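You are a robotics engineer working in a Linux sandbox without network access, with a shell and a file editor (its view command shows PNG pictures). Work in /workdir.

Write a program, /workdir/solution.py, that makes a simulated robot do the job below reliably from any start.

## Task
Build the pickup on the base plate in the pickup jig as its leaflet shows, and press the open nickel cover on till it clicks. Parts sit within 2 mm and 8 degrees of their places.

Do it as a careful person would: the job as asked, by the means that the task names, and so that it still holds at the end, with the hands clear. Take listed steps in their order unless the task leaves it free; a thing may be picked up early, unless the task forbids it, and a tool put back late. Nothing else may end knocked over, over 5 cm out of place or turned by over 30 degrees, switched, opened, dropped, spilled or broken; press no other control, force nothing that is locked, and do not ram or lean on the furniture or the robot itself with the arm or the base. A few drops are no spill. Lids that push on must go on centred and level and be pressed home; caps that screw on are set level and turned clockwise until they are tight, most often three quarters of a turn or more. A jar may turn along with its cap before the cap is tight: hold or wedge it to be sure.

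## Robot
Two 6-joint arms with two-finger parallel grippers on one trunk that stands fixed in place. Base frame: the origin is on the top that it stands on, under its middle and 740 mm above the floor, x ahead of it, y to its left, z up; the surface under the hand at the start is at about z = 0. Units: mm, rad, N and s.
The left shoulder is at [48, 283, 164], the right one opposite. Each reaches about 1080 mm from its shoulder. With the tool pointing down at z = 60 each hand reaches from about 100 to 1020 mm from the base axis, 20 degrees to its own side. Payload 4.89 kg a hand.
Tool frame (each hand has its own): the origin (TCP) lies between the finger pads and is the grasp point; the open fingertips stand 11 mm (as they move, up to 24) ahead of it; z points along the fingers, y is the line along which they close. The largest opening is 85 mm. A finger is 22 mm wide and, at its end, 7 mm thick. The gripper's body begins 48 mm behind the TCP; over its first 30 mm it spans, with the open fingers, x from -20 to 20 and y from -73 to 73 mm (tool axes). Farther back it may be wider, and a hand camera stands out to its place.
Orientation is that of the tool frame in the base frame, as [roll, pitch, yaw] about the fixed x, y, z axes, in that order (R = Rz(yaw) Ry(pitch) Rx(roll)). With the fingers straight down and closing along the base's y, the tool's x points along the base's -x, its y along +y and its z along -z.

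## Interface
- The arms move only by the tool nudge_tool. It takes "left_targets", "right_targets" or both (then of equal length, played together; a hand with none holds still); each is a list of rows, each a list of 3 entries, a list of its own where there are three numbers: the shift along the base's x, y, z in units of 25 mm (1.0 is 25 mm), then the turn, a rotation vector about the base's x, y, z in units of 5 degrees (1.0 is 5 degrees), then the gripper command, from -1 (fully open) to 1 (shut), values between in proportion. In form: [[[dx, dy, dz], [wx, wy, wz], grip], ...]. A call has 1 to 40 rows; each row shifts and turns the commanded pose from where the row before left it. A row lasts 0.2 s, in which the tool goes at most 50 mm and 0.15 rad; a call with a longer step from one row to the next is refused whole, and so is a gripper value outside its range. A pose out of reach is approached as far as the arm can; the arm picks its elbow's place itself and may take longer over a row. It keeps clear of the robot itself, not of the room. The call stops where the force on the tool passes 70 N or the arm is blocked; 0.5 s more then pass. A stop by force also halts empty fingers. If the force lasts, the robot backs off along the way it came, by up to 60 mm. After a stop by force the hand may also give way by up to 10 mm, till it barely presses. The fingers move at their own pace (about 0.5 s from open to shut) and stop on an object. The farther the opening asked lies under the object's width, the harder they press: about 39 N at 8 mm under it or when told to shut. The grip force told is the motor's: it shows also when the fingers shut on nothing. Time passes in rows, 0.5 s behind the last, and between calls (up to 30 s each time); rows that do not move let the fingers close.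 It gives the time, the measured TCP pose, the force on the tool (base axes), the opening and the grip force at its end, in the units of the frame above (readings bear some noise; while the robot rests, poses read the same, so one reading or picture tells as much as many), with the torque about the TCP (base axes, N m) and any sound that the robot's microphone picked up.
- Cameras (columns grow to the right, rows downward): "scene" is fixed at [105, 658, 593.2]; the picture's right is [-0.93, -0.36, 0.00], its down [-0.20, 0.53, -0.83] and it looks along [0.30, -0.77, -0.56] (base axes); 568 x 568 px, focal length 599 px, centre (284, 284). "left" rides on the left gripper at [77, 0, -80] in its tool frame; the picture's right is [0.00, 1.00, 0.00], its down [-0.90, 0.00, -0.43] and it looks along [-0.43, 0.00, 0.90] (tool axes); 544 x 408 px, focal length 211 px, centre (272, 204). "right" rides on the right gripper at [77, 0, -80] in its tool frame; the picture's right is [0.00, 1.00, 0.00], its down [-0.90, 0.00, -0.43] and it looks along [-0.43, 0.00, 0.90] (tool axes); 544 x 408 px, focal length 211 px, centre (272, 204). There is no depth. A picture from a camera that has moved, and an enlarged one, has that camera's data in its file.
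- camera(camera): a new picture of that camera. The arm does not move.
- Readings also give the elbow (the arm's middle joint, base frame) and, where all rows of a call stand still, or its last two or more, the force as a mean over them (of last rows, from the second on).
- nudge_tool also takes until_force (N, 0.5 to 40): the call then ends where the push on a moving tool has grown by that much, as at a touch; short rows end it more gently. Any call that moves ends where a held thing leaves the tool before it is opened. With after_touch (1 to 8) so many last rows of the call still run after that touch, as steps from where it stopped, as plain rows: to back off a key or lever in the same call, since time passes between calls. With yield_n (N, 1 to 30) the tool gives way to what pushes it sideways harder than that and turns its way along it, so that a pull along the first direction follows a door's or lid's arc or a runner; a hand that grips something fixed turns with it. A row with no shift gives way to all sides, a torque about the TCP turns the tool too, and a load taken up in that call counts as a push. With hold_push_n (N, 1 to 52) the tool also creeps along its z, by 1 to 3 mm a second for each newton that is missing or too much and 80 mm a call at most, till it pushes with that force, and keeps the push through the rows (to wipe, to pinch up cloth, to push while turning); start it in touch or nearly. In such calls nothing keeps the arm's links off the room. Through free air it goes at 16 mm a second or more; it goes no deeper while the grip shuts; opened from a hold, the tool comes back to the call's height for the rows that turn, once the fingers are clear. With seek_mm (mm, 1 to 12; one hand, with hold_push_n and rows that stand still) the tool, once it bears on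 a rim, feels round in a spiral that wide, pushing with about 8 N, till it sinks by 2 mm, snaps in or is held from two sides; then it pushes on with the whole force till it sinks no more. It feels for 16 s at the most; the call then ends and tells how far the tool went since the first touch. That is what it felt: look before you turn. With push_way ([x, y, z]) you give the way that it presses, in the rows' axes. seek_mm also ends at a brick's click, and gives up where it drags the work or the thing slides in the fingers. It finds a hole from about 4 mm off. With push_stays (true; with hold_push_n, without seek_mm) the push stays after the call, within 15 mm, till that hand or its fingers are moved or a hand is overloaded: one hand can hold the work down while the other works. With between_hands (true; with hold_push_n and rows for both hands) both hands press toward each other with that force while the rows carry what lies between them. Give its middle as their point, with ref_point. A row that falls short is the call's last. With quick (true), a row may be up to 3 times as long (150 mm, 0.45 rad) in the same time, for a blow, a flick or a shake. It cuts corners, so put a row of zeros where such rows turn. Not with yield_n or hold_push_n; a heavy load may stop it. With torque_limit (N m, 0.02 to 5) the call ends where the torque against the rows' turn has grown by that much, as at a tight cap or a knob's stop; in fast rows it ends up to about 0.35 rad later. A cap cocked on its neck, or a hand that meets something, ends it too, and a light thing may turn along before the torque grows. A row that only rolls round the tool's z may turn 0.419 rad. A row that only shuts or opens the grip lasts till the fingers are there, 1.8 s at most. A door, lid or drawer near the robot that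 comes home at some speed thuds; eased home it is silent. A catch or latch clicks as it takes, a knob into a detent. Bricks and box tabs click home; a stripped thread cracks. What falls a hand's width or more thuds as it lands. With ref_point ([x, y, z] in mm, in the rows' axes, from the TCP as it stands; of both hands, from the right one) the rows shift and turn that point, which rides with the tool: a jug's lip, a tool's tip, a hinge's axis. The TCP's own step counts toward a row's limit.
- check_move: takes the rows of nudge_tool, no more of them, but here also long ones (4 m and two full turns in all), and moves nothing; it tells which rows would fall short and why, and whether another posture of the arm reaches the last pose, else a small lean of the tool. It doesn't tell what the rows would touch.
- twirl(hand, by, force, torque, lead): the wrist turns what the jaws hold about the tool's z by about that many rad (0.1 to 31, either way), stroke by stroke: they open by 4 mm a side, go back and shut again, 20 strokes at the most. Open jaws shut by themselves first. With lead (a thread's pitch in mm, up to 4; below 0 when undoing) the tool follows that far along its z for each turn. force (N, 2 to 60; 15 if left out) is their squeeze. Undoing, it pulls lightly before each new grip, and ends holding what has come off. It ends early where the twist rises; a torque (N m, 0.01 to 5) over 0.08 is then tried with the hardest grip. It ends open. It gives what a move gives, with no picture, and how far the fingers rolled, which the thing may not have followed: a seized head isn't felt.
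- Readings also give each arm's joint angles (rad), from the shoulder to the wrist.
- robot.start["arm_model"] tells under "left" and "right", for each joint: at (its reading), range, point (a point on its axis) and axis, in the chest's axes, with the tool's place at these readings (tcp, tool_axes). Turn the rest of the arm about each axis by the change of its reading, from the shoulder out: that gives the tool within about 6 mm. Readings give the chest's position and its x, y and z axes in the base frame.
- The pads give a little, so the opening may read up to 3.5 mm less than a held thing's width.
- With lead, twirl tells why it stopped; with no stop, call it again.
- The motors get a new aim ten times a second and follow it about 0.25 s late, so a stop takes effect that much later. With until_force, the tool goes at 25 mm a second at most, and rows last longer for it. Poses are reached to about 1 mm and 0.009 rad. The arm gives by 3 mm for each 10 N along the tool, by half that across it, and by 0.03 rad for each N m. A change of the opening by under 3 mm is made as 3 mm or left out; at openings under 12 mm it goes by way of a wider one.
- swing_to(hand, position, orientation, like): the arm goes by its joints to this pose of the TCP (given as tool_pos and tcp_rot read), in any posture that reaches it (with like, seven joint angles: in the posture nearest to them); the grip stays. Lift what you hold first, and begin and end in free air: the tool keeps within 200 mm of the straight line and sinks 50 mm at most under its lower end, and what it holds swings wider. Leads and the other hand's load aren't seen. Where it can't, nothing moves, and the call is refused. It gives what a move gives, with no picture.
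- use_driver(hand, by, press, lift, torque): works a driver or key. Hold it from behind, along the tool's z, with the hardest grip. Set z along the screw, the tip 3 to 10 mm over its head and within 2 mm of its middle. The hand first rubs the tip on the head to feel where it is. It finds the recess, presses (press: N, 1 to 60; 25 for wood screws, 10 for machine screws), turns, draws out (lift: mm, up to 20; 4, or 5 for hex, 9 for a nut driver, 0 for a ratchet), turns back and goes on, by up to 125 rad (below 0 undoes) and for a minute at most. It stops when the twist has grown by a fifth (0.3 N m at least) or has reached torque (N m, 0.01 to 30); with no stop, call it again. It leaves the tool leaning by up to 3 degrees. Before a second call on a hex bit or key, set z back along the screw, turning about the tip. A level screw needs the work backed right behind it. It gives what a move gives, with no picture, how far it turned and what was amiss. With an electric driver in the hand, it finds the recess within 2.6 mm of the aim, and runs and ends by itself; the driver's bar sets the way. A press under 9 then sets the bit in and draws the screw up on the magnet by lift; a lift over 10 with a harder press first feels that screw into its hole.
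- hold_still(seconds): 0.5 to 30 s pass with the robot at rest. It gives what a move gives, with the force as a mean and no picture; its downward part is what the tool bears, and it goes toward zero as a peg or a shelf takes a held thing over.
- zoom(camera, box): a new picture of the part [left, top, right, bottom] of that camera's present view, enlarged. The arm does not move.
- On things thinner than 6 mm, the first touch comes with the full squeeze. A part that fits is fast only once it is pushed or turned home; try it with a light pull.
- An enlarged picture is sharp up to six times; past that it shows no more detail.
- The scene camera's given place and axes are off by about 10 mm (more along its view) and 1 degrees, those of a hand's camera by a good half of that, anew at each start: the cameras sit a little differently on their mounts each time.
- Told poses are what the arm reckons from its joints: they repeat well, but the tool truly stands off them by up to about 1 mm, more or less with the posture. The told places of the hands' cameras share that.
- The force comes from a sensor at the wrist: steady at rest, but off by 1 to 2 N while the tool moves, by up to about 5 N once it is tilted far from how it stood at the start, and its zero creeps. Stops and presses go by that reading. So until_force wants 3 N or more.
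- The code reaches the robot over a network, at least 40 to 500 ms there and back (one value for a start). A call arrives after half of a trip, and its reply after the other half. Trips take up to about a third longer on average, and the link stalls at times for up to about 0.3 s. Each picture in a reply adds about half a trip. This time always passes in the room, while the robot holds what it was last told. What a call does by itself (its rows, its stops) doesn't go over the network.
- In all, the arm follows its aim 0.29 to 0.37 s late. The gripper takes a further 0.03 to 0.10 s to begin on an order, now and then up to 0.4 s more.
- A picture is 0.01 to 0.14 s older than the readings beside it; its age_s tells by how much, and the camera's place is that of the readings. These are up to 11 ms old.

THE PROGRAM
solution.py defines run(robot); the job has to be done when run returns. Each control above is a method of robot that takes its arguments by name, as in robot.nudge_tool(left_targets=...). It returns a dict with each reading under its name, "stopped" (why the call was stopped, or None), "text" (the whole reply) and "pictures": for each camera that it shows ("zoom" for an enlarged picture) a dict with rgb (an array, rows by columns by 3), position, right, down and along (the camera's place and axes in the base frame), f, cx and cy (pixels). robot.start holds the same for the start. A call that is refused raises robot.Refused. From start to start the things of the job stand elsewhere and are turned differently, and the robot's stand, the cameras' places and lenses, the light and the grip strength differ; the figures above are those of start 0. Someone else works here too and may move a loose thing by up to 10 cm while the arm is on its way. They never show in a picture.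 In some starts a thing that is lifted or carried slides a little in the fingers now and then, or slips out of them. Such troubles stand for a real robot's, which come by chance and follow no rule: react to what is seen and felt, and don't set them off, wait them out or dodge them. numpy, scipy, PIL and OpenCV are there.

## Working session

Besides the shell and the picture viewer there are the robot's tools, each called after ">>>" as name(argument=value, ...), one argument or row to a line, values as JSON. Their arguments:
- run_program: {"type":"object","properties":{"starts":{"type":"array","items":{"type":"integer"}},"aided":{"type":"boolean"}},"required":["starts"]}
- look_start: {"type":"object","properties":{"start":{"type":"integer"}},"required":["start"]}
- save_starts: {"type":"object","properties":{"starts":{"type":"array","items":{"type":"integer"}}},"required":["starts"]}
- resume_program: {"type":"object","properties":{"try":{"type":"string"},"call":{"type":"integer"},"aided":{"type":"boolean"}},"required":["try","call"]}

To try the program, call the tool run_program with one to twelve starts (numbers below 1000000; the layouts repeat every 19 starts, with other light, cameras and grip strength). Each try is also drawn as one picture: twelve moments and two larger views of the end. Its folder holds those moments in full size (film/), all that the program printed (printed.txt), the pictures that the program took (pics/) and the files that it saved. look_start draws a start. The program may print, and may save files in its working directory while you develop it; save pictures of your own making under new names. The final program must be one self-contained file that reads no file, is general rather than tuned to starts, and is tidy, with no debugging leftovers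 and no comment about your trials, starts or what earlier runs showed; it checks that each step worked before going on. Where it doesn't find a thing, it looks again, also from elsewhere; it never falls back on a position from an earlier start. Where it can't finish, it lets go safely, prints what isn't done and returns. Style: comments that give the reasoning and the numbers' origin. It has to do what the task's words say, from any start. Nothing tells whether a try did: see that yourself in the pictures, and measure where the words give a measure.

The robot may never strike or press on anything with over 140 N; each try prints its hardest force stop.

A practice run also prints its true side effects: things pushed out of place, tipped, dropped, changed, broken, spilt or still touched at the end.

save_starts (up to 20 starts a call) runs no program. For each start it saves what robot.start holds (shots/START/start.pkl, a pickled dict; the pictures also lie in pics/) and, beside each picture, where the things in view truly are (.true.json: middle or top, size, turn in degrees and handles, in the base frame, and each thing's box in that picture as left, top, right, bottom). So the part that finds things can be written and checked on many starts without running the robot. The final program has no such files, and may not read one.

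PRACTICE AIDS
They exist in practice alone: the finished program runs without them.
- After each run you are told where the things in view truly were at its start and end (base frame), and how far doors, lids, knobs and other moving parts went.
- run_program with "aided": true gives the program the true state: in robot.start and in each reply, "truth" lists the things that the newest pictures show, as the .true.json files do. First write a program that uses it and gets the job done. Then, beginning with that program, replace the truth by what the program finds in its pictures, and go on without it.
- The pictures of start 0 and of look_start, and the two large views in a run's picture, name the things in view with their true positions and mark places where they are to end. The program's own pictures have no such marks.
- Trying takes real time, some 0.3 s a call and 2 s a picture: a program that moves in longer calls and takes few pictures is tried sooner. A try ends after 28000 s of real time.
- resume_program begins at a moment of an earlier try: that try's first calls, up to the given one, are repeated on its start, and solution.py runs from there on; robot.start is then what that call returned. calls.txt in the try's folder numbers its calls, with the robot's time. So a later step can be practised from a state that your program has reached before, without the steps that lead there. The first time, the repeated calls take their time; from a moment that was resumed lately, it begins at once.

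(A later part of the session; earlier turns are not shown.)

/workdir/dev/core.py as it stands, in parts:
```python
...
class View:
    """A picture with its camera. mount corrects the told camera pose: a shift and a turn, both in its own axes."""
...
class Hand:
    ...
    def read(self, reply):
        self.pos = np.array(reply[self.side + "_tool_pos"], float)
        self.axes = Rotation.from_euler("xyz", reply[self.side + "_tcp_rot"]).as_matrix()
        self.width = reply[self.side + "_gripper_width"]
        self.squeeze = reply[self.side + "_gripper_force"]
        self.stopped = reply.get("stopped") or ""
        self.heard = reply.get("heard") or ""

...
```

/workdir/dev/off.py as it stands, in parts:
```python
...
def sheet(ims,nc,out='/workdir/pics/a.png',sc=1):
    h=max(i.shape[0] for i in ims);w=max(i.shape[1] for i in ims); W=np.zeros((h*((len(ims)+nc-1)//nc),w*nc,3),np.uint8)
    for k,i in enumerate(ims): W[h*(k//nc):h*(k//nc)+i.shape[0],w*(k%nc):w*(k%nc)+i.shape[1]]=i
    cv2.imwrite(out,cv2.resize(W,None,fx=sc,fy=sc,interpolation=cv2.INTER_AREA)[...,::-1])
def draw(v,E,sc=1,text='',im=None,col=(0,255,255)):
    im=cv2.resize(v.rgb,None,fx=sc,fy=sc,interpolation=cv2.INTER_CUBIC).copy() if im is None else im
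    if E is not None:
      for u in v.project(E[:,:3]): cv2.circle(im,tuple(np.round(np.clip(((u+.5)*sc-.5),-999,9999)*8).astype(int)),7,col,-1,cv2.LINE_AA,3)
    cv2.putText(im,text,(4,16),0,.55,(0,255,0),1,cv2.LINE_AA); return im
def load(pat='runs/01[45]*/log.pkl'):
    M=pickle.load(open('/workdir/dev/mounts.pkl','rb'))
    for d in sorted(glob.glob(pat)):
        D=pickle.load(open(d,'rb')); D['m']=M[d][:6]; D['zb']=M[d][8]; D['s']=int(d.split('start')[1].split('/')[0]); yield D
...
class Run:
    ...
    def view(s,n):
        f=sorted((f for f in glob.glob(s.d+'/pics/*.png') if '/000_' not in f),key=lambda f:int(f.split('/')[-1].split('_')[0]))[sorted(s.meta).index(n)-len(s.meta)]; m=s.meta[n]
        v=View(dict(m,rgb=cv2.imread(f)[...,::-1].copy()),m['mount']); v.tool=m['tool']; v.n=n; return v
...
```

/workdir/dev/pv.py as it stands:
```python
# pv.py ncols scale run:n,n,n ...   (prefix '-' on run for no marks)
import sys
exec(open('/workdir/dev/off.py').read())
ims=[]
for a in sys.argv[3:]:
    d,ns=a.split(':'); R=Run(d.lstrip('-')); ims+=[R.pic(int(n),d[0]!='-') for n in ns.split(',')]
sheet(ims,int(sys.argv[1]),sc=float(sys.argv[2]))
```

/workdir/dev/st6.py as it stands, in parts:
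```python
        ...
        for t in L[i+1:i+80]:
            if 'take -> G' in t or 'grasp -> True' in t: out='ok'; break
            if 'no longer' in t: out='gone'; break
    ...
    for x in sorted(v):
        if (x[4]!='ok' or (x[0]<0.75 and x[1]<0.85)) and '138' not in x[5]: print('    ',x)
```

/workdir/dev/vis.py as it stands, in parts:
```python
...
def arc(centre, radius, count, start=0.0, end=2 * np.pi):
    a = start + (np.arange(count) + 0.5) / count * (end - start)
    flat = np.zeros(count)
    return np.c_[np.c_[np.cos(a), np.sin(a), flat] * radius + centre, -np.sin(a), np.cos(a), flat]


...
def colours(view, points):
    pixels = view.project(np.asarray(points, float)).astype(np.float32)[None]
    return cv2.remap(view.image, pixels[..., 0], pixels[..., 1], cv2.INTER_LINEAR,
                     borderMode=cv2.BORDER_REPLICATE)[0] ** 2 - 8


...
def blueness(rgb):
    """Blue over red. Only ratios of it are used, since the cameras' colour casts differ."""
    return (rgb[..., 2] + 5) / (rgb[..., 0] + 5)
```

```bash
cd /workdir && cat dev/vis.py | sed -n 1,270p
```

```text
# ---------------------------------------------------------------------------------------------------------------------
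# What the things look like. Their metal mirrors the room, so they are told by their edges rather than their colour.
# A shape is an array with a row for each point on an edge: its place, then the edge's direction there.

POLES = np.arange(-25.0, 26.0, 10.0)  # six poles along a coil, 10 mm apart
LYING = turn([np.pi / 2, 0, 0])


def line(a, b, count, trim=0.5):
    a, b = np.array(a, float), np.array(b, float)
    way = (b - a) / np.linalg.norm(b - a)
    return np.c_[np.linspace(a + trim * way, b - trim * way, count), np.tile(way, (count, 1))]


def arc(centre, radius, count, start=0.0, end=2 * np.pi):
    a = start + (np.arange(count) + 0.5) / count * (end - start)
    flat = np.zeros(count)
    return np.c_[np.c_[np.cos(a), np.sin(a), flat] * radius + centre, -np.sin(a), np.cos(a), flat]


def outline(a, b, radius, counts, z=0.0):
    """A rounded rectangle of half sizes a and b; counts are the points on an end, a side and a corner."""
    across, along, corner = counts
    edges = []
    for k, (i, j) in enumerate(((1, 1), (-1, 1), (-1, -1), (1, -1))):
        edges.append(arc([i * (a - radius), j * (b - radius), z], radius, corner, k * np.pi / 2, (k + 1) * np.pi / 2))
    for s in (1, -1):
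        edges.append(line([s * a, -s * b, z], [s * a, s * b, z], along, radius + 0.6))
        edges.append(line([s * a, s * b, z], [-s * a, s * b, z], across, radius + 0.6))
    return np.vstack(edges)


def flanks(centre, radius, low, high, eye, count):
    """The two sides of an upright cylinder as they show from eye."""
    way = np.array([eye[1] - centre[1], centre[0] - eye[0]])
    way *= radius / max(np.linalg.norm(way), 1e-9)
    return np.vstack([line([*(centre + way), low], [*(centre + way), high], count),
                      line([*(centre - way), high], [*(centre - way), low], count)])


def placed(edges, pos, axes):
    return np.c_[edges[:, :3] @ axes.T + pos, edges[:, 3:] @ axes.T]


def plate_edges(eye):
    """The base plate, 41.2 x 72.8 mm, and the four pins that take the coils."""
    pins = [flanks(np.array([a * 9.0, b * 30.5]), 1.17, 1.2, 9.3, eye, 10) for a in (-1, 1) for b in (-1, 1)]
    return np.vstack([outline(20.58, 36.38, 0.4, (20, 36, 0))] + pins)


def coil_edges(pole=0.0, lift=0.0):
    """A coil's flange, 17.7 x 68 mm, with its pin holes and, given their radius, its screw heads or slug holes."""
    poles = [arc([0, y, lift], pole, 14) for y in POLES if pole]
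    pin_holes = [arc([0, y, 0], 1.56, 8) for y in (-30.5, 30.5)]
    return np.vstack([outline(8.86, 34.0, 8.2, (1, 20, 6))] + poles + pin_holes)


def tipped_coil_edges(eye):
    """A coil on its side: the upper rims of its two 1.4 mm flanges, and the winding's ends between them."""
    rim = np.array([edge for edge in outline(8.86, 34.0, 8.2, (1, 10, 3)) if edge[0] > 1])
    flanges = [placed(rim, [u, 0, -8.86], turn([0, -np.pi / 2, 0])) for u in (-5.5, -4.1, 4.1, 5.5)]
    return np.vstack(flanges + [line([-4, v, -8.86], [4, v, -8.86], 12) for v in (-33.3, 33.3)])


def cover_edges(window):
    """The cover's rim, 41.3 x 73 mm, and its opening, which lies at the bottom when the cover is overturned."""
    return np.r_[outline(20.67, 36.5, 4.1, (14, 24, 3)), outline(15.67, 32.35, 2.0, (14, 24, 2), window)]


def slug_edges(eye):
    """A slug, 4.9 x 14 mm with 0.8 mm chamfers, about its middle: the ends and sides that show from eye."""
    near, side = np.copysign(1.0, eye[2]), np.arctan2(eye[1], eye[0])
    end_on = abs(eye[2]) / np.linalg.norm(eye)
    end = [arc([0, 0, 7 * near], 1.6, 14), arc([0, 0, 6.2 * near], 2.44, 14)]
    sides = [flanks(np.zeros(2), 2.44, -6.2, 6.2, eye, 12), arc([0, 0, -6.2 * near], 2.44, 8, side - 1.1, side + 1.1)]
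    if end_on > 0.6:
        return np.vstack(end if end_on > 0.99 else end + sides)
    return np.vstack(sides + [arc([0, 0, 7 * near], 1.6, 6, side + 1.9, side + 4.4),
                              arc([0, 0, 6.2 * near], 2.44, 6, side - 1.0, side + 1.0),
                              arc([0, 0, -7 * near], 1.6, 6, side - 1.2, side + 1.2)])


def standing_slug_edges(eye):
    return slug_edges(eye + 7 * UP) - [0, 0, 7, 0, 0, 0]


def finger_edges(eye):
    """The camera-side faces of both fingers, 22 mm wide and 20 mm open, from the middle between their tips."""
    edges = [line([11, s * y, 8], [11, s * y, 35], 14) for s in (-1, 1) for y in (11.6, 16.6)]
    return np.vstack(edges + [line([11, s * 11.6, z], [11, s * 16.6, z], 8) for s in (-1, 1) for z in (4.0, 37.5)])


# Each shape as a function of the camera's place in the thing's frame.
EDGES = {
    # The jig's board, 80 x 127 mm and 14 mm under the plate's top, with the plate in its middle.
    "jig": lambda eye: np.r_[outline(40.0, 63.5, 1.0, (14, 22, 0), -14.0), outline(20.58, 36.38, 0.4, (8, 14, 0))],
    "plate": plate_edges,
    "plate's free half": lambda eye: np.array([edge for edge in plate_edges(eye) if edge[0] < -2]),
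    "fingers": finger_edges,
    "magnet": lambda eye: outline(6.25, 31.0, 0.2, (10, 20, 0)),
    "spacer": lambda eye: outline(4.04, 27.0, 0.2, (10, 20, 0)),
    "black coil": lambda eye: coil_edges(2.83, 0.4),
    "cream coil": lambda eye: coil_edges(2.68, 0.0),
    "cover": lambda eye: cover_edges(0.0),
    "slug": standing_slug_edges,
    "held slug": lambda eye: np.array([edge for edge in standing_slug_edges(eye) if not -9 < edge[2] < 0]),
    "slug top": lambda eye: np.r_[arc([0, 0, 0], 1.6, 14), arc([0, 0, -0.8], 2.44, 14)],
    # The ways in which a fallen part can come to lie.
    "tumbled slug": lambda eye: placed(slug_edges(eye @ LYING), 0, LYING),
    "tipped magnet": lambda eye: outline(2.0, 31.0, 0.2, (8, 20, 0)),
    "tipped spacer": lambda eye: outline(2.0, 27.0, 0.2, (8, 20, 0)),
    "tipped coil": tipped_coil_edges,
    "tipped cover": lambda eye: outline(8.55, 35.7, 0.2, (12, 24, 0)),
    "overturned coil": lambda eye: coil_edges(),
    "overturned cover": lambda eye: cover_edges(-16.5),
}


# ---------------------------------------------------------------------------------------------------------------------
# Finding shapes in pictures: match searches coarsely, fit then settles on the edges to a fraction of a pixel.

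def flatten(view, centre, half, cell):
    """The picture redrawn on a level grid round centre, as if seen from straight above: grid, image, what shows."""
    ticks = [np.arange(-n, n + 1) * cell for n in np.ceil(np.broadcast_to(half, 2) / cell).astype(int)]
    grid = np.stack(np.meshgrid(*ticks, [0.0], indexing="ij"), -1)[:, :, 0] + centre
    pixels = view.project(grid).astype(np.float32)
    coarser = cell * view.f / max((centre - view.eye) @ view.axes[:, 2], 50.0)  # pixels to a cell; blur against alias
    image = cv2.GaussianBlur(view.image, (0, 0), 0.4 * coarser) if coarser > 1.4 else view.image
    flat = cv2.remap(image, pixels[..., 0], pixels[..., 1], cv2.INTER_LINEAR, borderMode=cv2.BORDER_REPLICATE)
    return grid, flat, view.shows(grid)


def directions(flat, faint=0.15):
    """Edge directions as doubled angles, so light on dark equals dark on light; of length 1 once well over faint."""
    gx, gy = cv2.Sobel(flat, -1, 0, 1, scale=1 / 8), cv2.Sobel(flat, -1, 1, 0, scale=1 / 8)
    field = np.dstack([(gx * gx - gy * gy).sum(2), (2 * gx * gy).sum(2)])
    return field / (np.linalg.norm(field, axis=2, keepdims=True) + np.float32(faint ** 2))


def match(views, kind, centre, half, turns, cell, count=1):
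    """The count best poses within half of centre, at its height. The score is 1 where all edges run as the shape's."""
    centre = np.asarray(centre, float)
    rim = int(np.ceil((20 if "slug" in kind else 90 if kind == "jig" else 48) / cell))  # the shape's reach, in cells
    scores = 0
    for view in views:
        grid, flat, shown = flatten(view, centre, np.add(half, rim * cell), cell)
        field = directions(flat) * shown[..., None]
        maps = []
        for axes in turns:
            # Points above or below the grid are cast onto it along their lines of sight.
            edges = placed(EDGES[kind](axes.T @ (view.eye - centre)), centre, axes)
            a, b = (view.eye + (p - view.eye) * (centre[2] - view.eye[2]) / (p[:, 2:] - view.eye[2]) - centre
                    for p in (edges[:, :3], edges[:, :3] + 0.05 * edges[:, 3:]))
            along = (b - a)[:, :2] @ [1, 1j]
            doubled = -(along / (np.abs(along) + 1e-12)) ** 2 / len(along)
            stamp = np.zeros((2 * rim + 1, 2 * rim + 1, 2), np.float32)
            cells = np.clip(np.round(a[:, :2] / cell).astype(int) + rim, 0, 2 * rim)
            np.add.at(stamp, tuple(cells.T), np.c_[doubled.real, doubled.imag])
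            maps.append(cv2.matchTemplate(field, stamp, cv2.TM_CCORR))
        scores = scores + np.array(maps) / len(views)
    peaks, which = scores.max(0), scores.argmax(0)
    found = []
    for _ in range(count):
        i, j = np.unravel_index(peaks.argmax(), peaks.shape)
        found.append(Pose(grid[i + rim, j + rim], turns[which[i, j]], peaks[i, j]))
        cv2.circle(peaks, (int(j), int(i)), int(10 / cell), -1.0, -1)  # within 10 mm it would be the same thing again
    return found


def nearest_edges(view, pixels, normals, reach):
    """For each pixel: how far along its normal the likeliest edge within reach lies, and a weight from 0 to 1."""
    steps = np.arange(-reach - 2, reach + 2.01, 0.5)
    along = np.c_[-normals[:, 1], normals[:, 0]]
    profile = 0
    for side in (-1.5, 0, 1.5):  # three cuts side by side average the grain out
        at = (pixels[:, None] + steps[:, None] * normals[:, None] + side * along[:, None]).astype(np.float32)
        profile = profile + cv2.remap(view.image, at[..., 0], at[..., 1], cv2.INTER_LINEAR,
                                      borderMode=cv2.BORDER_REPLICATE) / 3
    slope, steps = np.linalg.norm(profile[:, 2:] - profile[:, :-2], axis=2), steps[1:-1]
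    middle = slope[:, 1:-1]
    peaks = (middle >= slope[:, :-2]) & (middle > slope[:, 2:])
    merit = peaks * np.sqrt(middle) * np.exp(-0.5 * (steps[1:-1] / reach) ** 2)  # strong and near
    chosen, rows = merit.argmax(1) + 1, np.arange(len(pixels))
    a, b, c = (slope[rows, chosen + k] for k in (-1, 0, 1))
    offsets = steps[chosen] + 0.25 * (a - c) / np.minimum(a - 2 * b + c, -1e-6)  # the top of a parabola through them
    return offsets, np.clip((b - 0.12) / 0.3, 0, 1) * (merit.max(1) > 0)  # grain alone gives slopes of about 0.1


def adjust(model, spread, views, reaches):
    """The x with which the edges model(x, view) lie on those of the pictures, and the share that lies within a pixel.

    spread is how far each entry of x is expected to be off (0 holds it). There is a round for each of the reaches.
    """
    spread = np.array(spread, float)
    free = np.flatnonzero(spread)
    x = np.zeros(len(spread))
    for reach in reaches:
        slopes, offsets, weights = [], [], []
        for view in views:
            edges = model(x, view)
            pixels = view.project(edges[:, :3])
            along = view.project(edges[:, :3] + 0.05 * edges[:, 3:]) - pixels
            normals = np.c_[along[:, 1], -along[:, 0]] / (np.linalg.norm(along, axis=1, keepdims=True) + 1e-12)
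            shown = view.shows(edges[:, :3])
            offset, weight = nearest_edges(view, pixels, normals, reach)
            nudged = [view.project(model(x + 1e-3 * spread * (np.arange(len(x)) == i), view)[:, :3]) for i in free]
            slopes.append((1e3 * ((np.array(nudged) - pixels) * normals).sum(2)).T[shown])
            offsets.append(offset[shown])
            weights.append(weight[shown])
        slopes, offsets, weights = np.vstack(slopes), np.concatenate(offsets), np.concatenate(weights)
        step = np.zeros(len(free))
        for _ in range(8):  # reweighted least squares: the edges of shadows and reflections drop out
            w = weights / (1 + ((offsets - slopes @ step) / max(0.5, reach / 4)) ** 2) ** 2
            step = np.linalg.solve((slopes.T * w) @ slopes + np.eye(len(free)),
                                   (slopes.T * w) @ offsets - x[free] / spread[free])
        x[free] += step * spread[free]
    agree = (np.abs(offsets - slopes @ step) < 1.0) * weights
    return x, agree.sum() / max(len(agree), 20)


def fit(views, kind, pose, spread, reaches=(5, 3, 2, 2)):
    """Refines a pose. spread: its expected errors along the base's axes (mm), then about its own (rad)."""
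    shapes = {view: EDGES[kind](pose.axes.T @ (view.eye - pose.pos)) for view in views}

    def moved(x):
        return pose.pos + x[:3], pose.axes @ turn(x[3:])

    x, quality = adjust(lambda x, view: placed(shapes[view], *moved(x)), spread, views, reaches)
    return Pose(*moved(x), quality)


def triangulate(views, kind, pose):
    """The pose where the lines of sight of two views pass each other.

    The told arm poses are off by up to 1 mm, so the lines miss; the second camera is shifted to make them meet.
    """
    alone = [best(fit([view], kind, Pose(pose.at(u, v, 0), pose.axes), [1, 1, 0, 0, 0, 0.03], (3, 2, 2))
                  for u in (0, -1, 1) for v in (0, -1, 1)) for view in views]
    rays = [(view.eye - part.pos) / (view.eye - part.pos)[2] for view, part in zip(views, alone)]
    apart, parallax = alone[1].pos - alone[0].pos, rays[0] - rays[1]
    higher = apart @ parallax / (parallax @ parallax + 1e-3)
    views[1].eye = views[1].eye - (apart - higher * parallax)
    return Pose(alone[0].pos + higher * rays[0], alone[0].axes)


def glints(view, centre, half):
    """Spots under 7 mm across that stand out in blue, as steel does on wood: from afar a slug has hardly an outline."""
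    grid, flat, shown = flatten(view, centre, half, 0.5)
    blue = ndimage.gaussian_filter(flat[..., 2], 1.5)
    shine = blue / ndimage.grey_opening(blue, 15)
    return grid[shown & (shine > 1.12) & (shine == ndimage.maximum_filter(shine, 21))]


def colours(view, points):
    pixels = view.project(np.asarray(points, float)).astype(np.float32)[None]
    return cv2.remap(view.image, pixels[..., 0], pixels[..., 1], cv2.INTER_LINEAR,
                     borderMode=cv2.BORDER_REPLICATE)[0] ** 2 - 8


def colour(view, points):
    return np.median(colours(view, points), axis=0)


def blueness(rgb):
    """Blue over red. Only ratios of it are used, since the cameras' colour casts differ."""
    return (rgb[..., 2] + 5) / (rgb[..., 0] + 5)
```

```bash
cd /workdir && sed -i "s/if 'take -> G' in t or 'grasp -> True' in t/if re.search(r'take +-> G|grasp +-> True',t)/; s/if (x\[4\]!='ok' or (x\[0\]<0.75 and x\[1\]<0.85)) and '138' not in x\[5\]: print/if 'slug' not in k and x[1]<0.85 and 'start51' not in x[5]: print/" dev/st6.py && python dev/st6.py | cut -c1-150 | head -70
```

```text
magnet 96 ok 96 fit pct [0.64 0.77 0.91] match [0.77   0.9175 0.96  ] wide [0.7  0.87 0.92]
     (0.64, 0.77, 0.7, 'False', 'ok', '038_start105', '114', '326.76 -73.94 14.97', '16.0')
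spacer 175 ok 172 fit pct [0.8  0.88 0.99] match [0.8  0.95 0.98] wide [0.69   0.8855 0.95  ]
     (0.85, 0.84, 0.76, 'False', 'ok', '049_start139', '128', '322.94 -0.19 29.23', '1.1')
     (0.88, 0.8, 0.69, 'False', 'ok', '049_start143', '135', '322.03 -0.26 29.97', '3.1')
black coil 86 ok 81 fit pct [0.72 0.79 0.91] match [0.8  0.83 0.89] wide [0.68 0.8  0.88]
     (0.79, 0.8, 0.88, 'True', 'ok', '036_start71', '161', '186.64 96.35 11.25', '2.9')
     (0.79, 0.82, 0.89, 'True', 'ok', '039_start118', '166', '207.77 -6.04 11.03', '1.8')
     (0.83, 0.84, 0.81, 'True', 'ok', '038_start100', '163', '175.89 -70.23 10.45', '0.5')
     (0.84, 0.83, 0.87, 'True', 'ok', '049_start136', '162', '145.11 123.13 10.91', '0.9')
     (0.84, 0.84, 0.81, 'True', 'ok', '036_start77', '228', '236.58 492.75 11.72', '0.6')
     (0.86, 0.81, 0.79, 'True', 'ok', '049_start145', '160', '185.06 64.92 10.51', '0.6')
     (0.86, 0.84, 0.82, 'True', 'ok', '031_start41', '165', '144.76 122.89 11.29', '0.4')
     (0.87, 0.83, 0.9, 'True', 'ok', '039_start117', '159', '146.63 123.28 9.95', '1.5')
     (0.89, 0.84, 0.87, 'True', 'ok', '049_start137', '293', '208.16 -7.28 11.56', '0.3')
     (0.89, 0.84, 0.93, 'True', 'ok', '036_start61', '160', '207.41 -6.73 11.24', '0.3')
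     (0.9, 0.83, 0.92, 'True', 'gone', '038_start109', '186', '185.62 97.20 11.00', '3.8')
     (0.92, 0.84, 0.88, 'True', 'gone', '039_start114', '249', '205.51 -16.25 10.65', '0.2')
cream coil 79 ok 77 fit pct [0.63  0.756 0.95 ] match [0.93 0.94 0.96] wide [0.86  0.868 0.93 ]
slug 477 ok 463 fit pct [0.7  0.78 0.93] match [0.74 0.82 0.9 ] wide [0.54 0.66 0.89]
cover 126 ok 124 fit pct [0.65  0.833 0.99 ] match [0.87 0.96 0.99] wide [0.9  0.93 0.97]
tipped cover 11 ok 1 fit pct [0.79 0.79 0.79] match [0.89 0.89 0.89] wide [0.9 0.9 0.9]
     (0.65, 0.58, 0.75, 'True', 'gone', '031_start52', '943', '451.90 -6.31 39.86', '0.8')
tipped spacer 11 ok 3 fit pct [0.65  0.651 0.66 ] match [0.78 0.78 0.78] wide [0.82  0.828 0.9  ]
     (0.65, 0.78, 0.9, 'False', 'ok', '036_start62', '627', '321.67 -20.84 11.98', '2.7')
     (0.66, 0.78, 0.82, 'False', 'ok', '036_start62', '167', '327.88 -100.41 31.12', '8.5')
     (0.67, 0.78, 0.92, 'True', 'gone', '036_start62', '393', '321.78 -20.52 9.24', '0.5')
     (0.67, 0.79, 0.92, 'True', 'gone', '036_start62', '510', '321.72 -20.50 8.85', '2.0')
     (0.67, 0.82, 0.92, 'True', 'gone', '036_start62', '432', '321.54 -20.68 8.92', '1.7')
     (0.68, 0.82, 0.93, 'True', 'gone', '036_start62', '588', '322.21 -20.93 7.99', '6.0')
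     (0.69, 0.79, 0.89, 'True', 'gone', '036_start62', '315', '321.62 -20.85 9.83', '1.5')
     (0.69, 0.8, 0.91, 'True', 'gone', '036_start62', '549', '321.73 -20.59 8.39', '0.2')
     (0.7, 0.83, 0.91, 'True', 'gone', '036_start62', '471', '321.32 -20.23 10.65', '3.6')
     (0.75, 0.84, 0.91, 'True', 'gone', '036_start62', '354', '321.50 -20.45 8.51', '0.6')
tumbled slug 38 ok 36 fit pct [0.8  0.86 0.95] match [0.67   0.6775 0.75  ] wide [0.55 0.58 0.7 ]
overturned coil 17 ok 1 fit pct [0.82 0.82 0.82] match [0.96 0.96 0.96] wide [0.94 0.94 0.94]
     (0.62, 0.67, 0.74, 'False', 'gone', '049_start138', '207', '527.83 -78.03 56.74', '12.1')
     (0.62, 0.72, 0.7, 'False', 'gone', '049_start138', '386', '554.34 -78.92 39.10', '2.6')
     (0.63, 0.69, 0.75, 'False', 'gone', '049_start138', '281', '540.69 -73.24 26.17', '4.9')
     (0.66, 0.7, 0.68, 'False', 'gone', '049_start138', '316', '560.46 -77.53 24.15', '6.8')
     (0.66, 0.71, 0.7, 'False', 'gone', '049_start138', '500', '562.66 -59.75 19.76', '13.5')
     (0.66, 0.71, 0.73, 'False', 'gone', '049_start138', '423', '557.79 -59.96 28.93', '7.1')
     (0.68, 0.68, 0.72, 'False', 'gone', '049_start138', '458', '559.11 -79.70 28.41', '11.5')
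     (0.68, 0.71, 0.69, 'False', 'gone', '049_start138', '535', '558.65 -79.46 31.24', '9.0')
     (0.7, 0.67, 0.71, 'False', 'gone', '049_start138', '577', '562.21 -59.68 21.12', '9.9')
     (0.7, 0.68, 0.7, 'False', 'gone', '049_start138', '766', '561.40 -79.65 28.18', '6.1')
     (0.71, 0.65, 0.7, 'False', 'gone', '049_start138', '689', '556.46 -61.51 38.49', '1.9')
     (0.71, 0.68, 0.71, 'False', 'gone', '049_start138', '351', '557.62 -60.13 29.54', '1.4')
     (0.71, 0.68, 0.76, 'True', 'gone', '049_start138', '242', '545.94 -53.49 11.55', '1.9')
     (0.72, 0.7, 0.67, 'False', 'gone', '049_start138', '654', '560.62 -79.65 29.26', '7.2')
     (0.73, 0.75, 0.69, 'False', 'gone', '049_start138', '612', '560.91 -58.55 24.88', '15.5')
     (0.75, 0.73, 0.71, 'False', 'gone', '049_start138', '724', '561.85 -78.13 26.40', '14.3')
overturned cover 2 ok 2 fit pct [0.94   0.9425 0.965 ] match [0.95  0.951 0.96 ] wide [0.9 0.9 0.9]
tipped magnet 2 ok 2 fit pct [0.87   0.8745 0.915 ] match [0.88  0.881 0.89 ] wide [0.81  0.815 0.86 ]
```

```bash
cd /workdir && python - <<'E'
import json,glob
for s in range(19):
    T={}
    for f in glob.glob('shots/%d/pics/*.true.json'%s)+glob.glob('shots/%d/*.true.json'%s):
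        d=json.load(open(f)); d=d if isinstance(d,list) else d.get('things',d)
        for t in d: T[(t['name'],tuple(t.get('centre',t.get('middle',[]))))]=t
    J=[t for (n,_),t in T.items() if 'jig' in n]; L=[t for (n,_),t in T.items() if 'leaf' in n]
    P=[t for (n,_),t in T.items() if any(k in n for k in('coil','slug','cover')) and 'holder' not in n]
    if J: print(s,J[0].get('centre'),[(l.get('centre'),l.get('size'),l.get('turn')) for l in L],'max dx',max(t['centre'][0] for t in P)-J[0]['centre'][0] if P else None)
E
```

```text
(no output)
```

```bash
cd /workdir && ls shots | head -3; ls shots/3 shots/3/* | head; cat > dev/st7.py <<'E'
# paper ring fractions in the close views of confirms
exec(open('/workdir/dev/off.py').read())
HL={'magnet':31,'spacer':27,'coil':34,'cover':36.5,'slug':2.44}
rows=[]
for d in sorted(glob.glob('/workdir/runs/03[689]_*')+glob.glob('/workdir/runs/04[09]_*')+glob.glob('/workdir/runs/031_*')):
    try: R=Run(d.split('/')[-1])
    except Exception as e: continue
    st=[e for e in R.ev if e[0]=='state']
    if not st: continue
    wood=np.array(st[0][2]['wood']); px=st[0][2]['plate'][0][0]
    files=sorted((f for f in glob.glob(R.d+'/pics/*.png') if '/000_' not in f),key=lambda f:int(f.split('/')[-1].split('_')[0]))
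    if len(files)<len(R.meta): continue
    for i,e in enumerate(R.ev):
        if e[0]!='confirm': continue
        f=R.ev[i-1]; pos=f[3]
        if pos[0]-px<110: continue
        hl=7 if e[2]=='tumbled slug' else HL[e[2].split()[-1]]
        fr=[]
        for n in e[1]:
            v=R.view(n); ring=arc(pos,hl+12,36)[:,:3]; p=blueness(colours(v,ring))>1.3*blueness(wood); fr+=[p.mean(),(p&np.roll(p,18)).mean()]
        rows.append((pos[0]-px,e[2],e[6],fr,d.split('/')[-1],e[1]))
pickle.dump(rows,open('/tmp/rows.pkl','wb'))
E
timeout 550 python dev/st7.py; python - <<'E'
import pickle,numpy as np
rows=pickle.load(open('/tmp/rows.pkl','rb')); print(len(rows))
for r in sorted(rows,key=lambda r:r[0]):
    if (r[0]>175 and r[2]) or (r[0]<=175 and r[2] and max(r[3])>0.1) or (r[0]>175 and 'slug' not in r[1] and '138' not in r[4]): print(round(r[0]),r[1],r[2],np.round(r[3],2),r[4],r[5])
E
```

```text
0
1
10
shots/3/start.pkl

shots/3:
pics
start.pkl

shots/3/pics:
000_left.json
000_left.png
000_left.true.json
288
113 slug True [0.31 0.   0.25 0.  ] 031_start52 [1274, 1276]
152 overturned cover True [0.17 0.   0.22 0.  ] 039_start113 [634, 636]
153 cover True [0.17 0.   0.17 0.  ] 036_start56 [449, 451]
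153 cover True [0.17 0.   0.17 0.  ] 040_start132 [470, 472]
153 cover True [0.17 0.   0.   0.  ] 039_start113 [504, 506]
167 cream coil True [0.28 0.   0.28 0.  ] 038_start106 [194, 196]
168 cream coil True [0.28 0.   0.28 0.  ] 036_start68 [197, 199]
168 cream coil True [0.28 0.   0.28 0.  ] 040_start125 [228, 230]
168 cream coil True [0.28 0.   0.28 0.  ] 031_start49 [212, 214]
168 cream coil True [0.28 0.   0.28 0.  ] 049_start144 [231, 233]
193 overturned coil True [0.22 0.06 0.44 0.11] 049_start138 [207, 209]
199 tipped cover False [0.11 0.   0.44 0.06] 031_start51 [1626, 1628]
200 tipped cover False [0.17 0.06 0.47 0.  ] 031_start51 [1403, 1405]
201 tipped cover False [0.17 0.11 0.42 0.  ] 031_start51 [2289, 2291]
205 overturned coil True [0.19 0.11 0.17 0.06] 049_start138 [281, 283]
208 tipped cover False [0.19 0.11 0.56 0.11] 031_start51 [2062, 2064]
208 tipped cover False [0.19 0.11 0.58 0.22] 031_start51 [723, 725]
209 tipped cover False [0.19 0.11 0.53 0.11] 031_start51 [2359, 2361]
210 tipped cover False [0.19 0.11 0.5  0.11] 031_start51 [556, 558]
210 tipped cover True [0.19 0.   0.61 0.22] 031_start51 [560, 562]
211 overturned coil True [0.28 0.11 0.58 0.17] 049_start138 [242, 244]
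212 spacer False [0.17 0.   0.44 0.  ] 036_start62 [283, 285]
213 tipped cover False [0.14 0.06 0.56 0.17] 031_start51 [1926, 1928]
216 tipped cover False [0.31 0.   0.67 0.33] 031_start51 [2281, 2283]
219 overturned coil True [0.14 0.06 0.14 0.06] 049_start138 [386, 388]
221 overturned coil True [0.11 0.   0.56 0.17] 049_start138 [689, 691]
222 overturned coil True [0.11 0.   0.56 0.17] 049_start138 [351, 353]
223 overturned coil True [0.14 0.   0.44 0.06] 049_start138 [423, 425]
223 overturned coil True [0.08 0.   0.47 0.17] 049_start138 [535, 537]
224 overturned coil True [0.11 0.06 0.5  0.17] 049_start138 [458, 460]
225 overturned coil True [0.08 0.   0.53 0.17] 049_start138 [316, 318]
225 overturned coil True [0.11 0.   0.47 0.11] 049_start138 [654, 656]
226 overturned coil True [0.11 0.   0.11 0.  ] 049_start138 [612, 614]
226 overturned coil True [0.11 0.   0.42 0.11] 049_start138 [766, 768]
227 overturned coil True [0.11 0.   0.19 0.11] 049_start138 [724, 726]
227 overturned coil True [0.11 0.   0.56 0.17] 049_start138 [577, 579]
227 overturned coil True [0.11 0.   0.11 0.  ] 049_start138 [500, 502]
277 tipped cover False [0.25 0.   0.22 0.  ] 031_start51 [601, 603]
289 tipped cover False [0.19 0.   0.31 0.  ] 031_start51 [605, 607]
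```

```bash
cd /workdir && cat > /tmp/p.py <<'E'
exec(open('/workdir/dev/off.py').read())
ims=[]
for d,ns in (('049_start138',(207,386)),('031_start51',(560,1626)),('049_start144',(231,))):
    R=Run(d); st=[e for e in R.ev if e[0]=='state']; wood=np.array(st[0][2]['wood']); print(d,wood,blueness(wood))
    ns=list(ns)+([n for n in sorted(R.meta) if 40<n<46][:2] if '138' in d else [])
    for n in ns:
        v=R.view(n); b=blueness(cv2.GaussianBlur(v.rgb.astype(np.float32),(0,0),1))/blueness(wood)
        m=np.zeros_like(v.rgb); m[b>1.1]=(0,0,200); m[b>1.2]=(0,200,0); m[b>1.3]=(255,255,255)
        ims+=[draw(v,None,1,'%s %d'%(d,n)),m]
sheet(ims,4,sc=.7)
E
python /tmp/p.py; python - <<'E'
import json
d=json.load(open('/workdir/shots/3/pics/000_scene.true.json')); print(str(d)[:600])
E
```

```text
049_start138 [142. 116.  88.] 0.6326530612244898
031_start51 [135. 116.  90.] 0.6785714285714286
049_start144 [119.  96.  72.] 0.6209677419354839
{'time_s': 0.0, 'things': [{'name': 'bar magnet', 'centre': [279.0, 205.0, 16.0], 'size': [62.0, 12.0, 4.0], 'yaw': -90.0, 'tilt': 0, 'foot_top_z': [14.0, 18.0], 'box': [187, 288, 216, 309]}, {'name': 'maple spacer', 'centre': [228.0, 200.0, 16.0], 'size': [54.0, 8.0, 4.0], 'yaw': -90.0, 'tilt': 0, 'foot_top_z': [14.0, 18.0], 'box': [176, 312, 201, 329]}, {'name': 'maple spacer', 'centre': [312.0, 200.0, 16.0], 'size': [54.0, 8.0, 4.0], 'yaw': -90.0, 'tilt': 0, 'foot_top_z': [14.0, 18.0], 'box': [200, 278, 225, 294]}, {'name': 'cream slug coil', 'centre': [426.0, 158.0, 6.0], 'size': [68.0, 18
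```

View /workdir/pics/a.png

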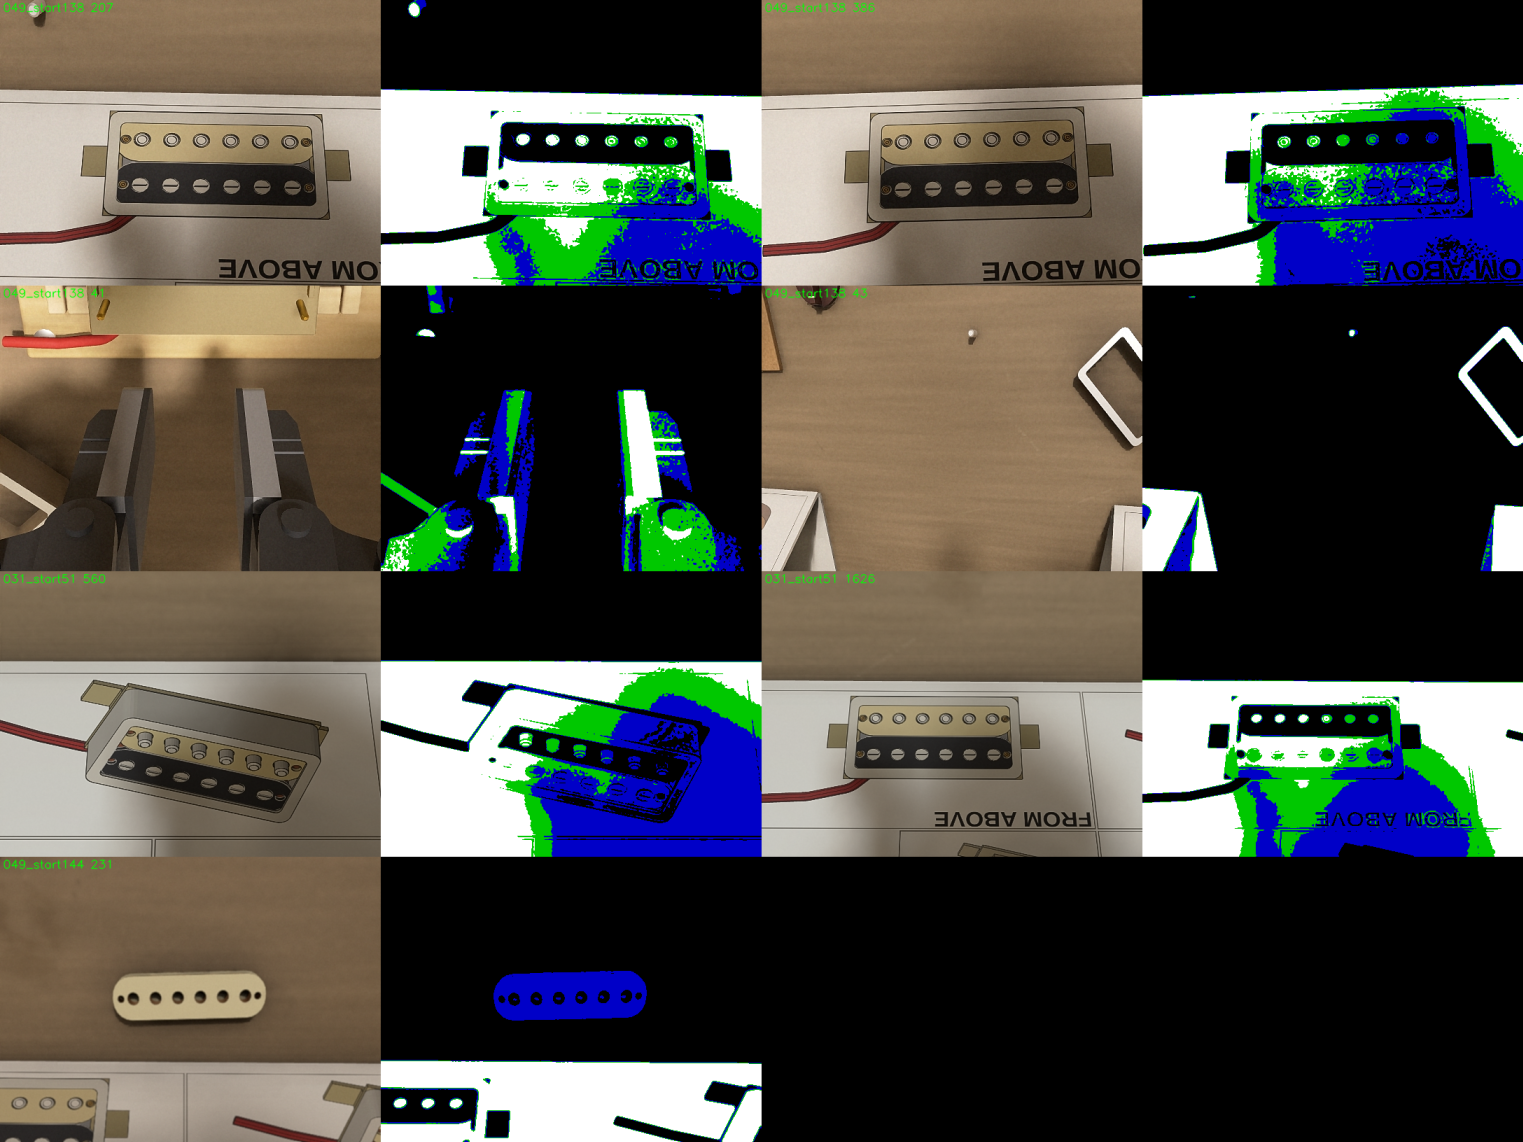

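```bash
cd /workdir && cat > dev/st7.py <<'E'
# blueness round the sightings of confirms: both close views and the wide view that suggested them
exec(open('/workdir/dev/off.py').read())
HL={'magnet':31,'spacer':27,'coil':34,'cover':36.5,'slug':2.44}
rows=[]
for d in sorted(glob.glob('/workdir/runs/03[689]_*')+glob.glob('/workdir/runs/04[09]_*')+glob.glob('/workdir/runs/031_*'))[int(sys.argv[1])::2]:
    try: R=Run(d.split('/')[-1])
    except Exception as e: continue
    st=[e for e in R.ev if e[0]=='state']
    if not st: continue
    px=st[0][2]['plate'][0][0]
    files=sorted((f for f in glob.glob(R.d+'/pics/*.png') if '/000_' not in f),key=lambda f:int(f.split('/')[-1].split('_')[0]))
    if len(files)<len(R.meta): continue
    ns=sorted(R.meta); F=dict(zip(ns,files[-len(ns):]))
    def view(n):
        m=R.meta[n]; return View(dict(m,rgb=cv2.imread(F[n])[...,::-1].copy()),m['mount'])
    eyes={n:View(dict(R.meta[n],rgb=np.zeros((4,4,3),np.uint8)),R.meta[n]['mount']).eye for n in ns}
    for i,e in enumerate(R.ev):
        if e[0]!='confirm': continue
        f=R.ev[i-1]; pos=f[3]
        if not e[6] and pos[0]-px<185: continue
        wood=np.array([s for s in st if s[1]<=e[1][0]][-1][2]['wood'])
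        hl=7 if e[2]=='tumbled slug' else HL[e[2].split()[-1]]
        wide=min((n for n in ns if n<e[1][0]),key=lambda n:np.linalg.norm(eyes[n]-e[5])-1e-6*n)
        fr=[blueness(colours(view(n),arc(p,hl+12,36)[:,:3]))/blueness(wood) for n,p in ((e[1][0],pos),(e[1][1],pos),(wide,e[3]))]
        rows.append((pos[0]-px,e[2],e[6],np.array(fr),d.split('/')[-1],e[1]+[wide]))
pickle.dump(rows,open('/tmp/rows%s.pkl'%sys.argv[1],'wb'))
E
(timeout 550 python dev/st7.py 0 & timeout 550 python dev/st7.py 1; wait); cat > /tmp/q.py <<'E'
import pickle,numpy as np
rows=pickle.load(open('/tmp/rows0.pkl','rb'))+pickle.load(open('/tmp/rows1.pkl','rb')); print(len(rows))
for th in (1.08,1.1,1.12,1.15):
  for name,st in (('mean',lambda p:p.mean(1)),('diam',lambda p:(p&np.roll(p,18,1)).mean(1))):
    for small in (0,1):
        T=np.array([st(r[3]>th) for r in rows if r[0]<185 and ('slug' in r[1])==small]); P=np.array([st(r[3]>th) for r in rows if r[0]>=185 and ('slug' in r[1])==small]).reshape(-1,3)
        print(th,name,'slug' if small else 'big ',len(T),'true top3',[np.round(np.sort(T[:,k])[-3:],2).tolist() for k in range(3)],len(P),'paper low3',[np.round(np.sort(P[:,k])[:3],2).tolist() for k in range(3)])
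E
python /tmp/q.py
```

```text
1137
1.08 mean big  574 true top3 [[0.83, 0.83, 0.86], [0.72, 0.78, 0.78], [0.89, 0.89, 0.92]] 30 paper low3 [[0.36, 0.47, 0.5], [0.44, 0.47, 0.5], [0.44, 0.47, 0.5]]
1.08 mean slug 503 true top3 [[0.78, 0.78, 0.78], [0.69, 0.69, 0.69], [0.86, 0.86, 0.97]] 30 paper low3 [[0.28, 0.31, 0.33], [0.56, 0.61, 0.61], [0.56, 0.61, 0.64]]
1.08 diam big  574 true top3 [[0.67, 0.67, 0.72], [0.5, 0.61, 0.67], [0.78, 0.78, 0.83]] 30 paper low3 [[0.0, 0.06, 0.11], [0.0, 0.0, 0.0], [0.0, 0.0, 0.0]]
1.08 diam slug 503 true top3 [[0.56, 0.56, 0.56], [0.39, 0.39, 0.39], [0.72, 0.72, 0.94]] 30 paper low3 [[0.0, 0.0, 0.06], [0.22, 0.22, 0.22], [0.22, 0.39, 0.39]]
1.1 mean big  574 true top3 [[0.72, 0.72, 0.72], [0.72, 0.72, 0.72], [0.83, 0.83, 0.86]] 30 paper low3 [[0.36, 0.47, 0.47], [0.42, 0.44, 0.47], [0.44, 0.47, 0.5]]
1.1 mean slug 503 true top3 [[0.78, 0.78, 0.78], [0.69, 0.69, 0.69], [0.86, 0.86, 0.92]] 30 paper low3 [[0.22, 0.25, 0.25], [0.42, 0.56, 0.58], [0.53, 0.58, 0.61]]
1.1 diam big  574 true top3 [[0.5, 0.5, 0.5], [0.44, 0.44, 0.5], [0.67, 0.67, 0.72]] 30 paper low3 [[0.0, 0.06, 0.11], [0.0, 0.0, 0.0], [0.0, 0.0, 0.0]]
1.1 diam slug 503 true top3 [[0.56, 0.56, 0.56], [0.39, 0.39, 0.39], [0.72, 0.72, 0.83]] 30 paper low3 [[0.0, 0.0, 0.0], [0.06, 0.17, 0.17], [0.22, 0.33, 0.39]]
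1.12 mean big  574 true top3 [[0.64, 0.64, 0.67], [0.72, 0.72, 0.72], [0.75, 0.78, 0.83]] 30 paper low3 [[0.36, 0.42, 0.44], [0.33, 0.36, 0.42], [0.44, 0.47, 0.5]]
1.12 mean slug 503 true top3 [[0.78, 0.78, 0.78], [0.69, 0.69, 0.69], [0.86, 0.86, 0.86]] 30 paper low3 [[0.08, 0.22, 0.25], [0.25, 0.5, 0.53], [0.44, 0.56, 0.58]]
1.12 diam big  574 true top3 [[0.39, 0.39, 0.39], [0.44, 0.44, 0.44], [0.56, 0.56, 0.67]] 30 paper low3 [[0.0, 0.06, 0.11], [0.0, 0.0, 0.0], [0.0, 0.0, 0.0]]
1.12 diam slug 503 true top3 [[0.56, 0.56, 0.56], [0.39, 0.39, 0.39], [0.72, 0.72, 0.72]] 30 paper low3 [[0.0, 0.0, 0.0], [0.06, 0.17, 0.17], [0.22, 0.28, 0.39]]
1.15 mean big  574 true top3 [[0.5, 0.53, 0.53], [0.72, 0.72, 0.72], [0.69, 0.72, 0.75]] 30 paper low3 [[0.33, 0.36, 0.36], [0.22, 0.28, 0.28], [0.44, 0.47, 0.47]]
1.15 mean slug 503 true top3 [[0.75, 0.75, 0.75], [0.39, 0.39, 0.39], [0.75, 0.78, 0.78]] 30 paper low3 [[0.06, 0.06, 0.17], [0.06, 0.11, 0.14], [0.39, 0.53, 0.56]]
1.15 diam big  574 true top3 [[0.22, 0.28, 0.28], [0.44, 0.44, 0.44], [0.44, 0.44, 0.5]] 30 paper low3 [[0.0, 0.0, 0.0], [0.0, 0.0, 0.0], [0.0, 0.0, 0.0]]
1.15 diam slug 503 true top3 [[0.5, 0.5, 0.5], [0.0, 0.0, 0.0], [0.5, 0.56, 0.56]] 30 paper low3 [[0.0, 0.0, 0.0], [0.0, 0.0, 0.0], [0.17, 0.22, 0.33]]
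```

```bash
cd /workdir && python - <<'E'
import json,glob
for s in range(19):
    T={}
    for f in glob.glob('shots/%d/pics/*.true.json'%s):
        for t in json.load(open(f))['things']:
            if 'centre' in t: T[(t['name'],tuple(t['centre']))]=t
    if s==0: print(set(n for n,_ in T))
    J=[t for (n,_),t in T.items() if 'jig' in n]; L=[t for (n,_),t in T.items() if 'leaf' in n]
    P=[t for (n,_),t in T.items() if any(k in n for k in('coil','pole','cover')) and 'holder' not in n]
    if J: 
        j=J[0]['centre']; print(s,j,[(l['centre'][0]-j[0],l['centre'][1]-j[1],l['size'],l['yaw']) for l in L],'max dx',max((t['centre'][0]-j[0],t['centre'][1]-j[1]) for t in P))
E
python - <<'E'
import pickle,numpy as np
rows=pickle.load(open('/tmp/rows0.pkl','rb'))+pickle.load(open('/tmp/rows1.pkl','rb'))
for r in sorted(rows,key=lambda r:r[0]):
    m=(r[3]>1.1).mean(1)
    if 140<r[0]<185 and m.max()>0.2 or r[0]>=185 and m.min()<0.5: print(round(r[0]),r[1],r[2],m.round(2),r[4],r[5])
E
```

```text
{'pickup leaflet', 'maple spacer', 'ukulele tuner', 'bar magnet', 'open nickel cover', 'brass tuner washer', 'black screw coil', 'pole slug', 'cream slug coil', 'cracked bridge', 'pickup base plate'}
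152 overturned cover True [0.17 0.22 0.17] 039_start113 [634, 636, 614]
153 cover True [0.17 0.17 0.22] 036_start56 [449, 451, 237]
153 cover True [0.17 0.17 0.22] 040_start132 [470, 472, 258]
153 cover True [0.17 0.22 0.22] 039_start113 [504, 506, 290]
167 cream coil True [0.28 0.28 0.28] 038_start106 [194, 196, 45]
168 cream coil True [0.28 0.28 0.28] 036_start68 [197, 199, 45]
168 cream coil True [0.28 0.28 0.28] 040_start125 [228, 230, 45]
168 cream coil True [0.28 0.28 0.28] 031_start49 [212, 214, 45]
168 cream coil True [0.28 0.28 0.31] 049_start144 [231, 233, 45]
195 slug False [0.25 0.67 0.61] 039_start115 [569, 571, 275]
196 slug False [0.25 0.81 0.78] 039_start115 [577, 579, 275]
200 tipped cover False [0.53 0.47 0.56] 031_start51 [1403, 1405, 1335]
202 overturned coil False [0.53 0.47 0.5 ] 049_start138 [277, 279, 275]
205 tumbled slug False [0.31 0.61 0.53] 039_start115 [637, 639, 275]
205 overturned coil True [0.53 0.53 0.47] 049_start138 [281, 283, 275]
206 tumbled slug False [0.44 0.67 0.78] 039_start115 [625, 627, 275]
207 tumbled slug False [0.28 0.58 0.67] 039_start115 [633, 635, 275]
207 tumbled slug False [0.28 0.64 0.64] 039_start115 [617, 619, 275]
212 spacer False [0.36 0.44 0.44] 036_start62 [283, 285, 281]
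219 overturned coil True [0.5  0.47 0.5 ] 049_start138 [386, 388, 384]
225 overturned coil True [0.47 0.56 0.58] 049_start138 [316, 318, 314]
226 overturned coil True [0.53 0.47 0.53] 049_start138 [612, 614, 610]
227 overturned coil True [0.47 0.58 0.53] 049_start138 [577, 579, 575]
227 overturned coil True [0.47 0.42 0.53] 049_start138 [500, 502, 498]
228 slug False [0.89 0.42 0.94] 049_start141 [936, 938, 707]
235 slug False [0.22 0.86 0.83] 049_start139 [539, 541, 316]
235 slug False [0.39 0.94 0.92] 049_start139 [555, 557, 316]
```

```bash
cd /workdir && python - <<'E'
import json,glob
for s in range(19):
    T={}
    for f in glob.glob('shots/%d/pics/*.true.json'%s):
        for t in json.load(open(f))['things']:
            if 'centre' in t: T[(t['name'],tuple(t['centre']))]=t
    J=[t for (n,_),t in T.items() if 'base plate' in n]; L=[t for (n,_),t in T.items() if 'leaf' in n]
    P=[t for (n,_),t in T.items() if any(k in n for k in('coil','pole','cover')) and 'holder' not in n]
    if J: 
        j=J[0]['centre']; j=[j[0]-5.6,j[1]+13]; print(s,j,[(round(l['centre'][0]-j[0]),l['centre'][1]-j[1],l['size'],l['yaw']) for l in L],'max dx',max((round(t['centre'][0]-j[0]),t['centre'][1]-j[1]) for t in P))
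E
python dev/pv.py 3 0.9 -049_start138:43,45,47,240,275,314
```

```text
0 [335.4, 0.0] [(294, 0.0, [420.0, 193.0, 265.0], -90.0)] max dx (122, -32.0)
2 [335.4, 0.0] [(279, 61.0, [420.0, 193.0, 265.0], -86.0)] max dx (125, -135.0)
4 [335.4, 100.0] [(288, 20.0, [420.0, 193.0, 265.0], -91.0), (294, -600.0, [420.0, 193.0, 265.0], -90.0)] max dx (116, 47.0)
8 [335.4, -100.0] [(294, 0.0, [420.0, 193.0, 265.0], -90.0)] max dx (138, -141.0)
11 [335.4, 0.0] [(294, 0.0, [420.0, 193.0, 265.0], -90.0), (294, 610.0, [420.0, 193.0, 265.0], -90.0)] max dx (168, 1.0)
14 [335.4, 0.0] [(278, 88.0, [420.0, 193.0, 265.0], -85.0), (294, -600.0, [420.0, 193.0, 265.0], -90.0)] max dx (138, -242.0)
15 [335.4, 0.0] [(289, -86.0, [420.0, 193.0, 265.0], -91.0)] max dx (114, -63.0)
16 [335.4, 0.0] [(294, 610.0, [420.0, 193.0, 265.0], -90.0), (294, 0.0, [420.0, 193.0, 265.0], -90.0)] max dx (126, 109.0)
17 [285.4, -50.0] [(283, 3.0, [420.0, 193.0, 265.0], -88.0), (294, 610.0, [420.0, 193.0, 265.0], -90.0)] max dx (134, 15.0)
```

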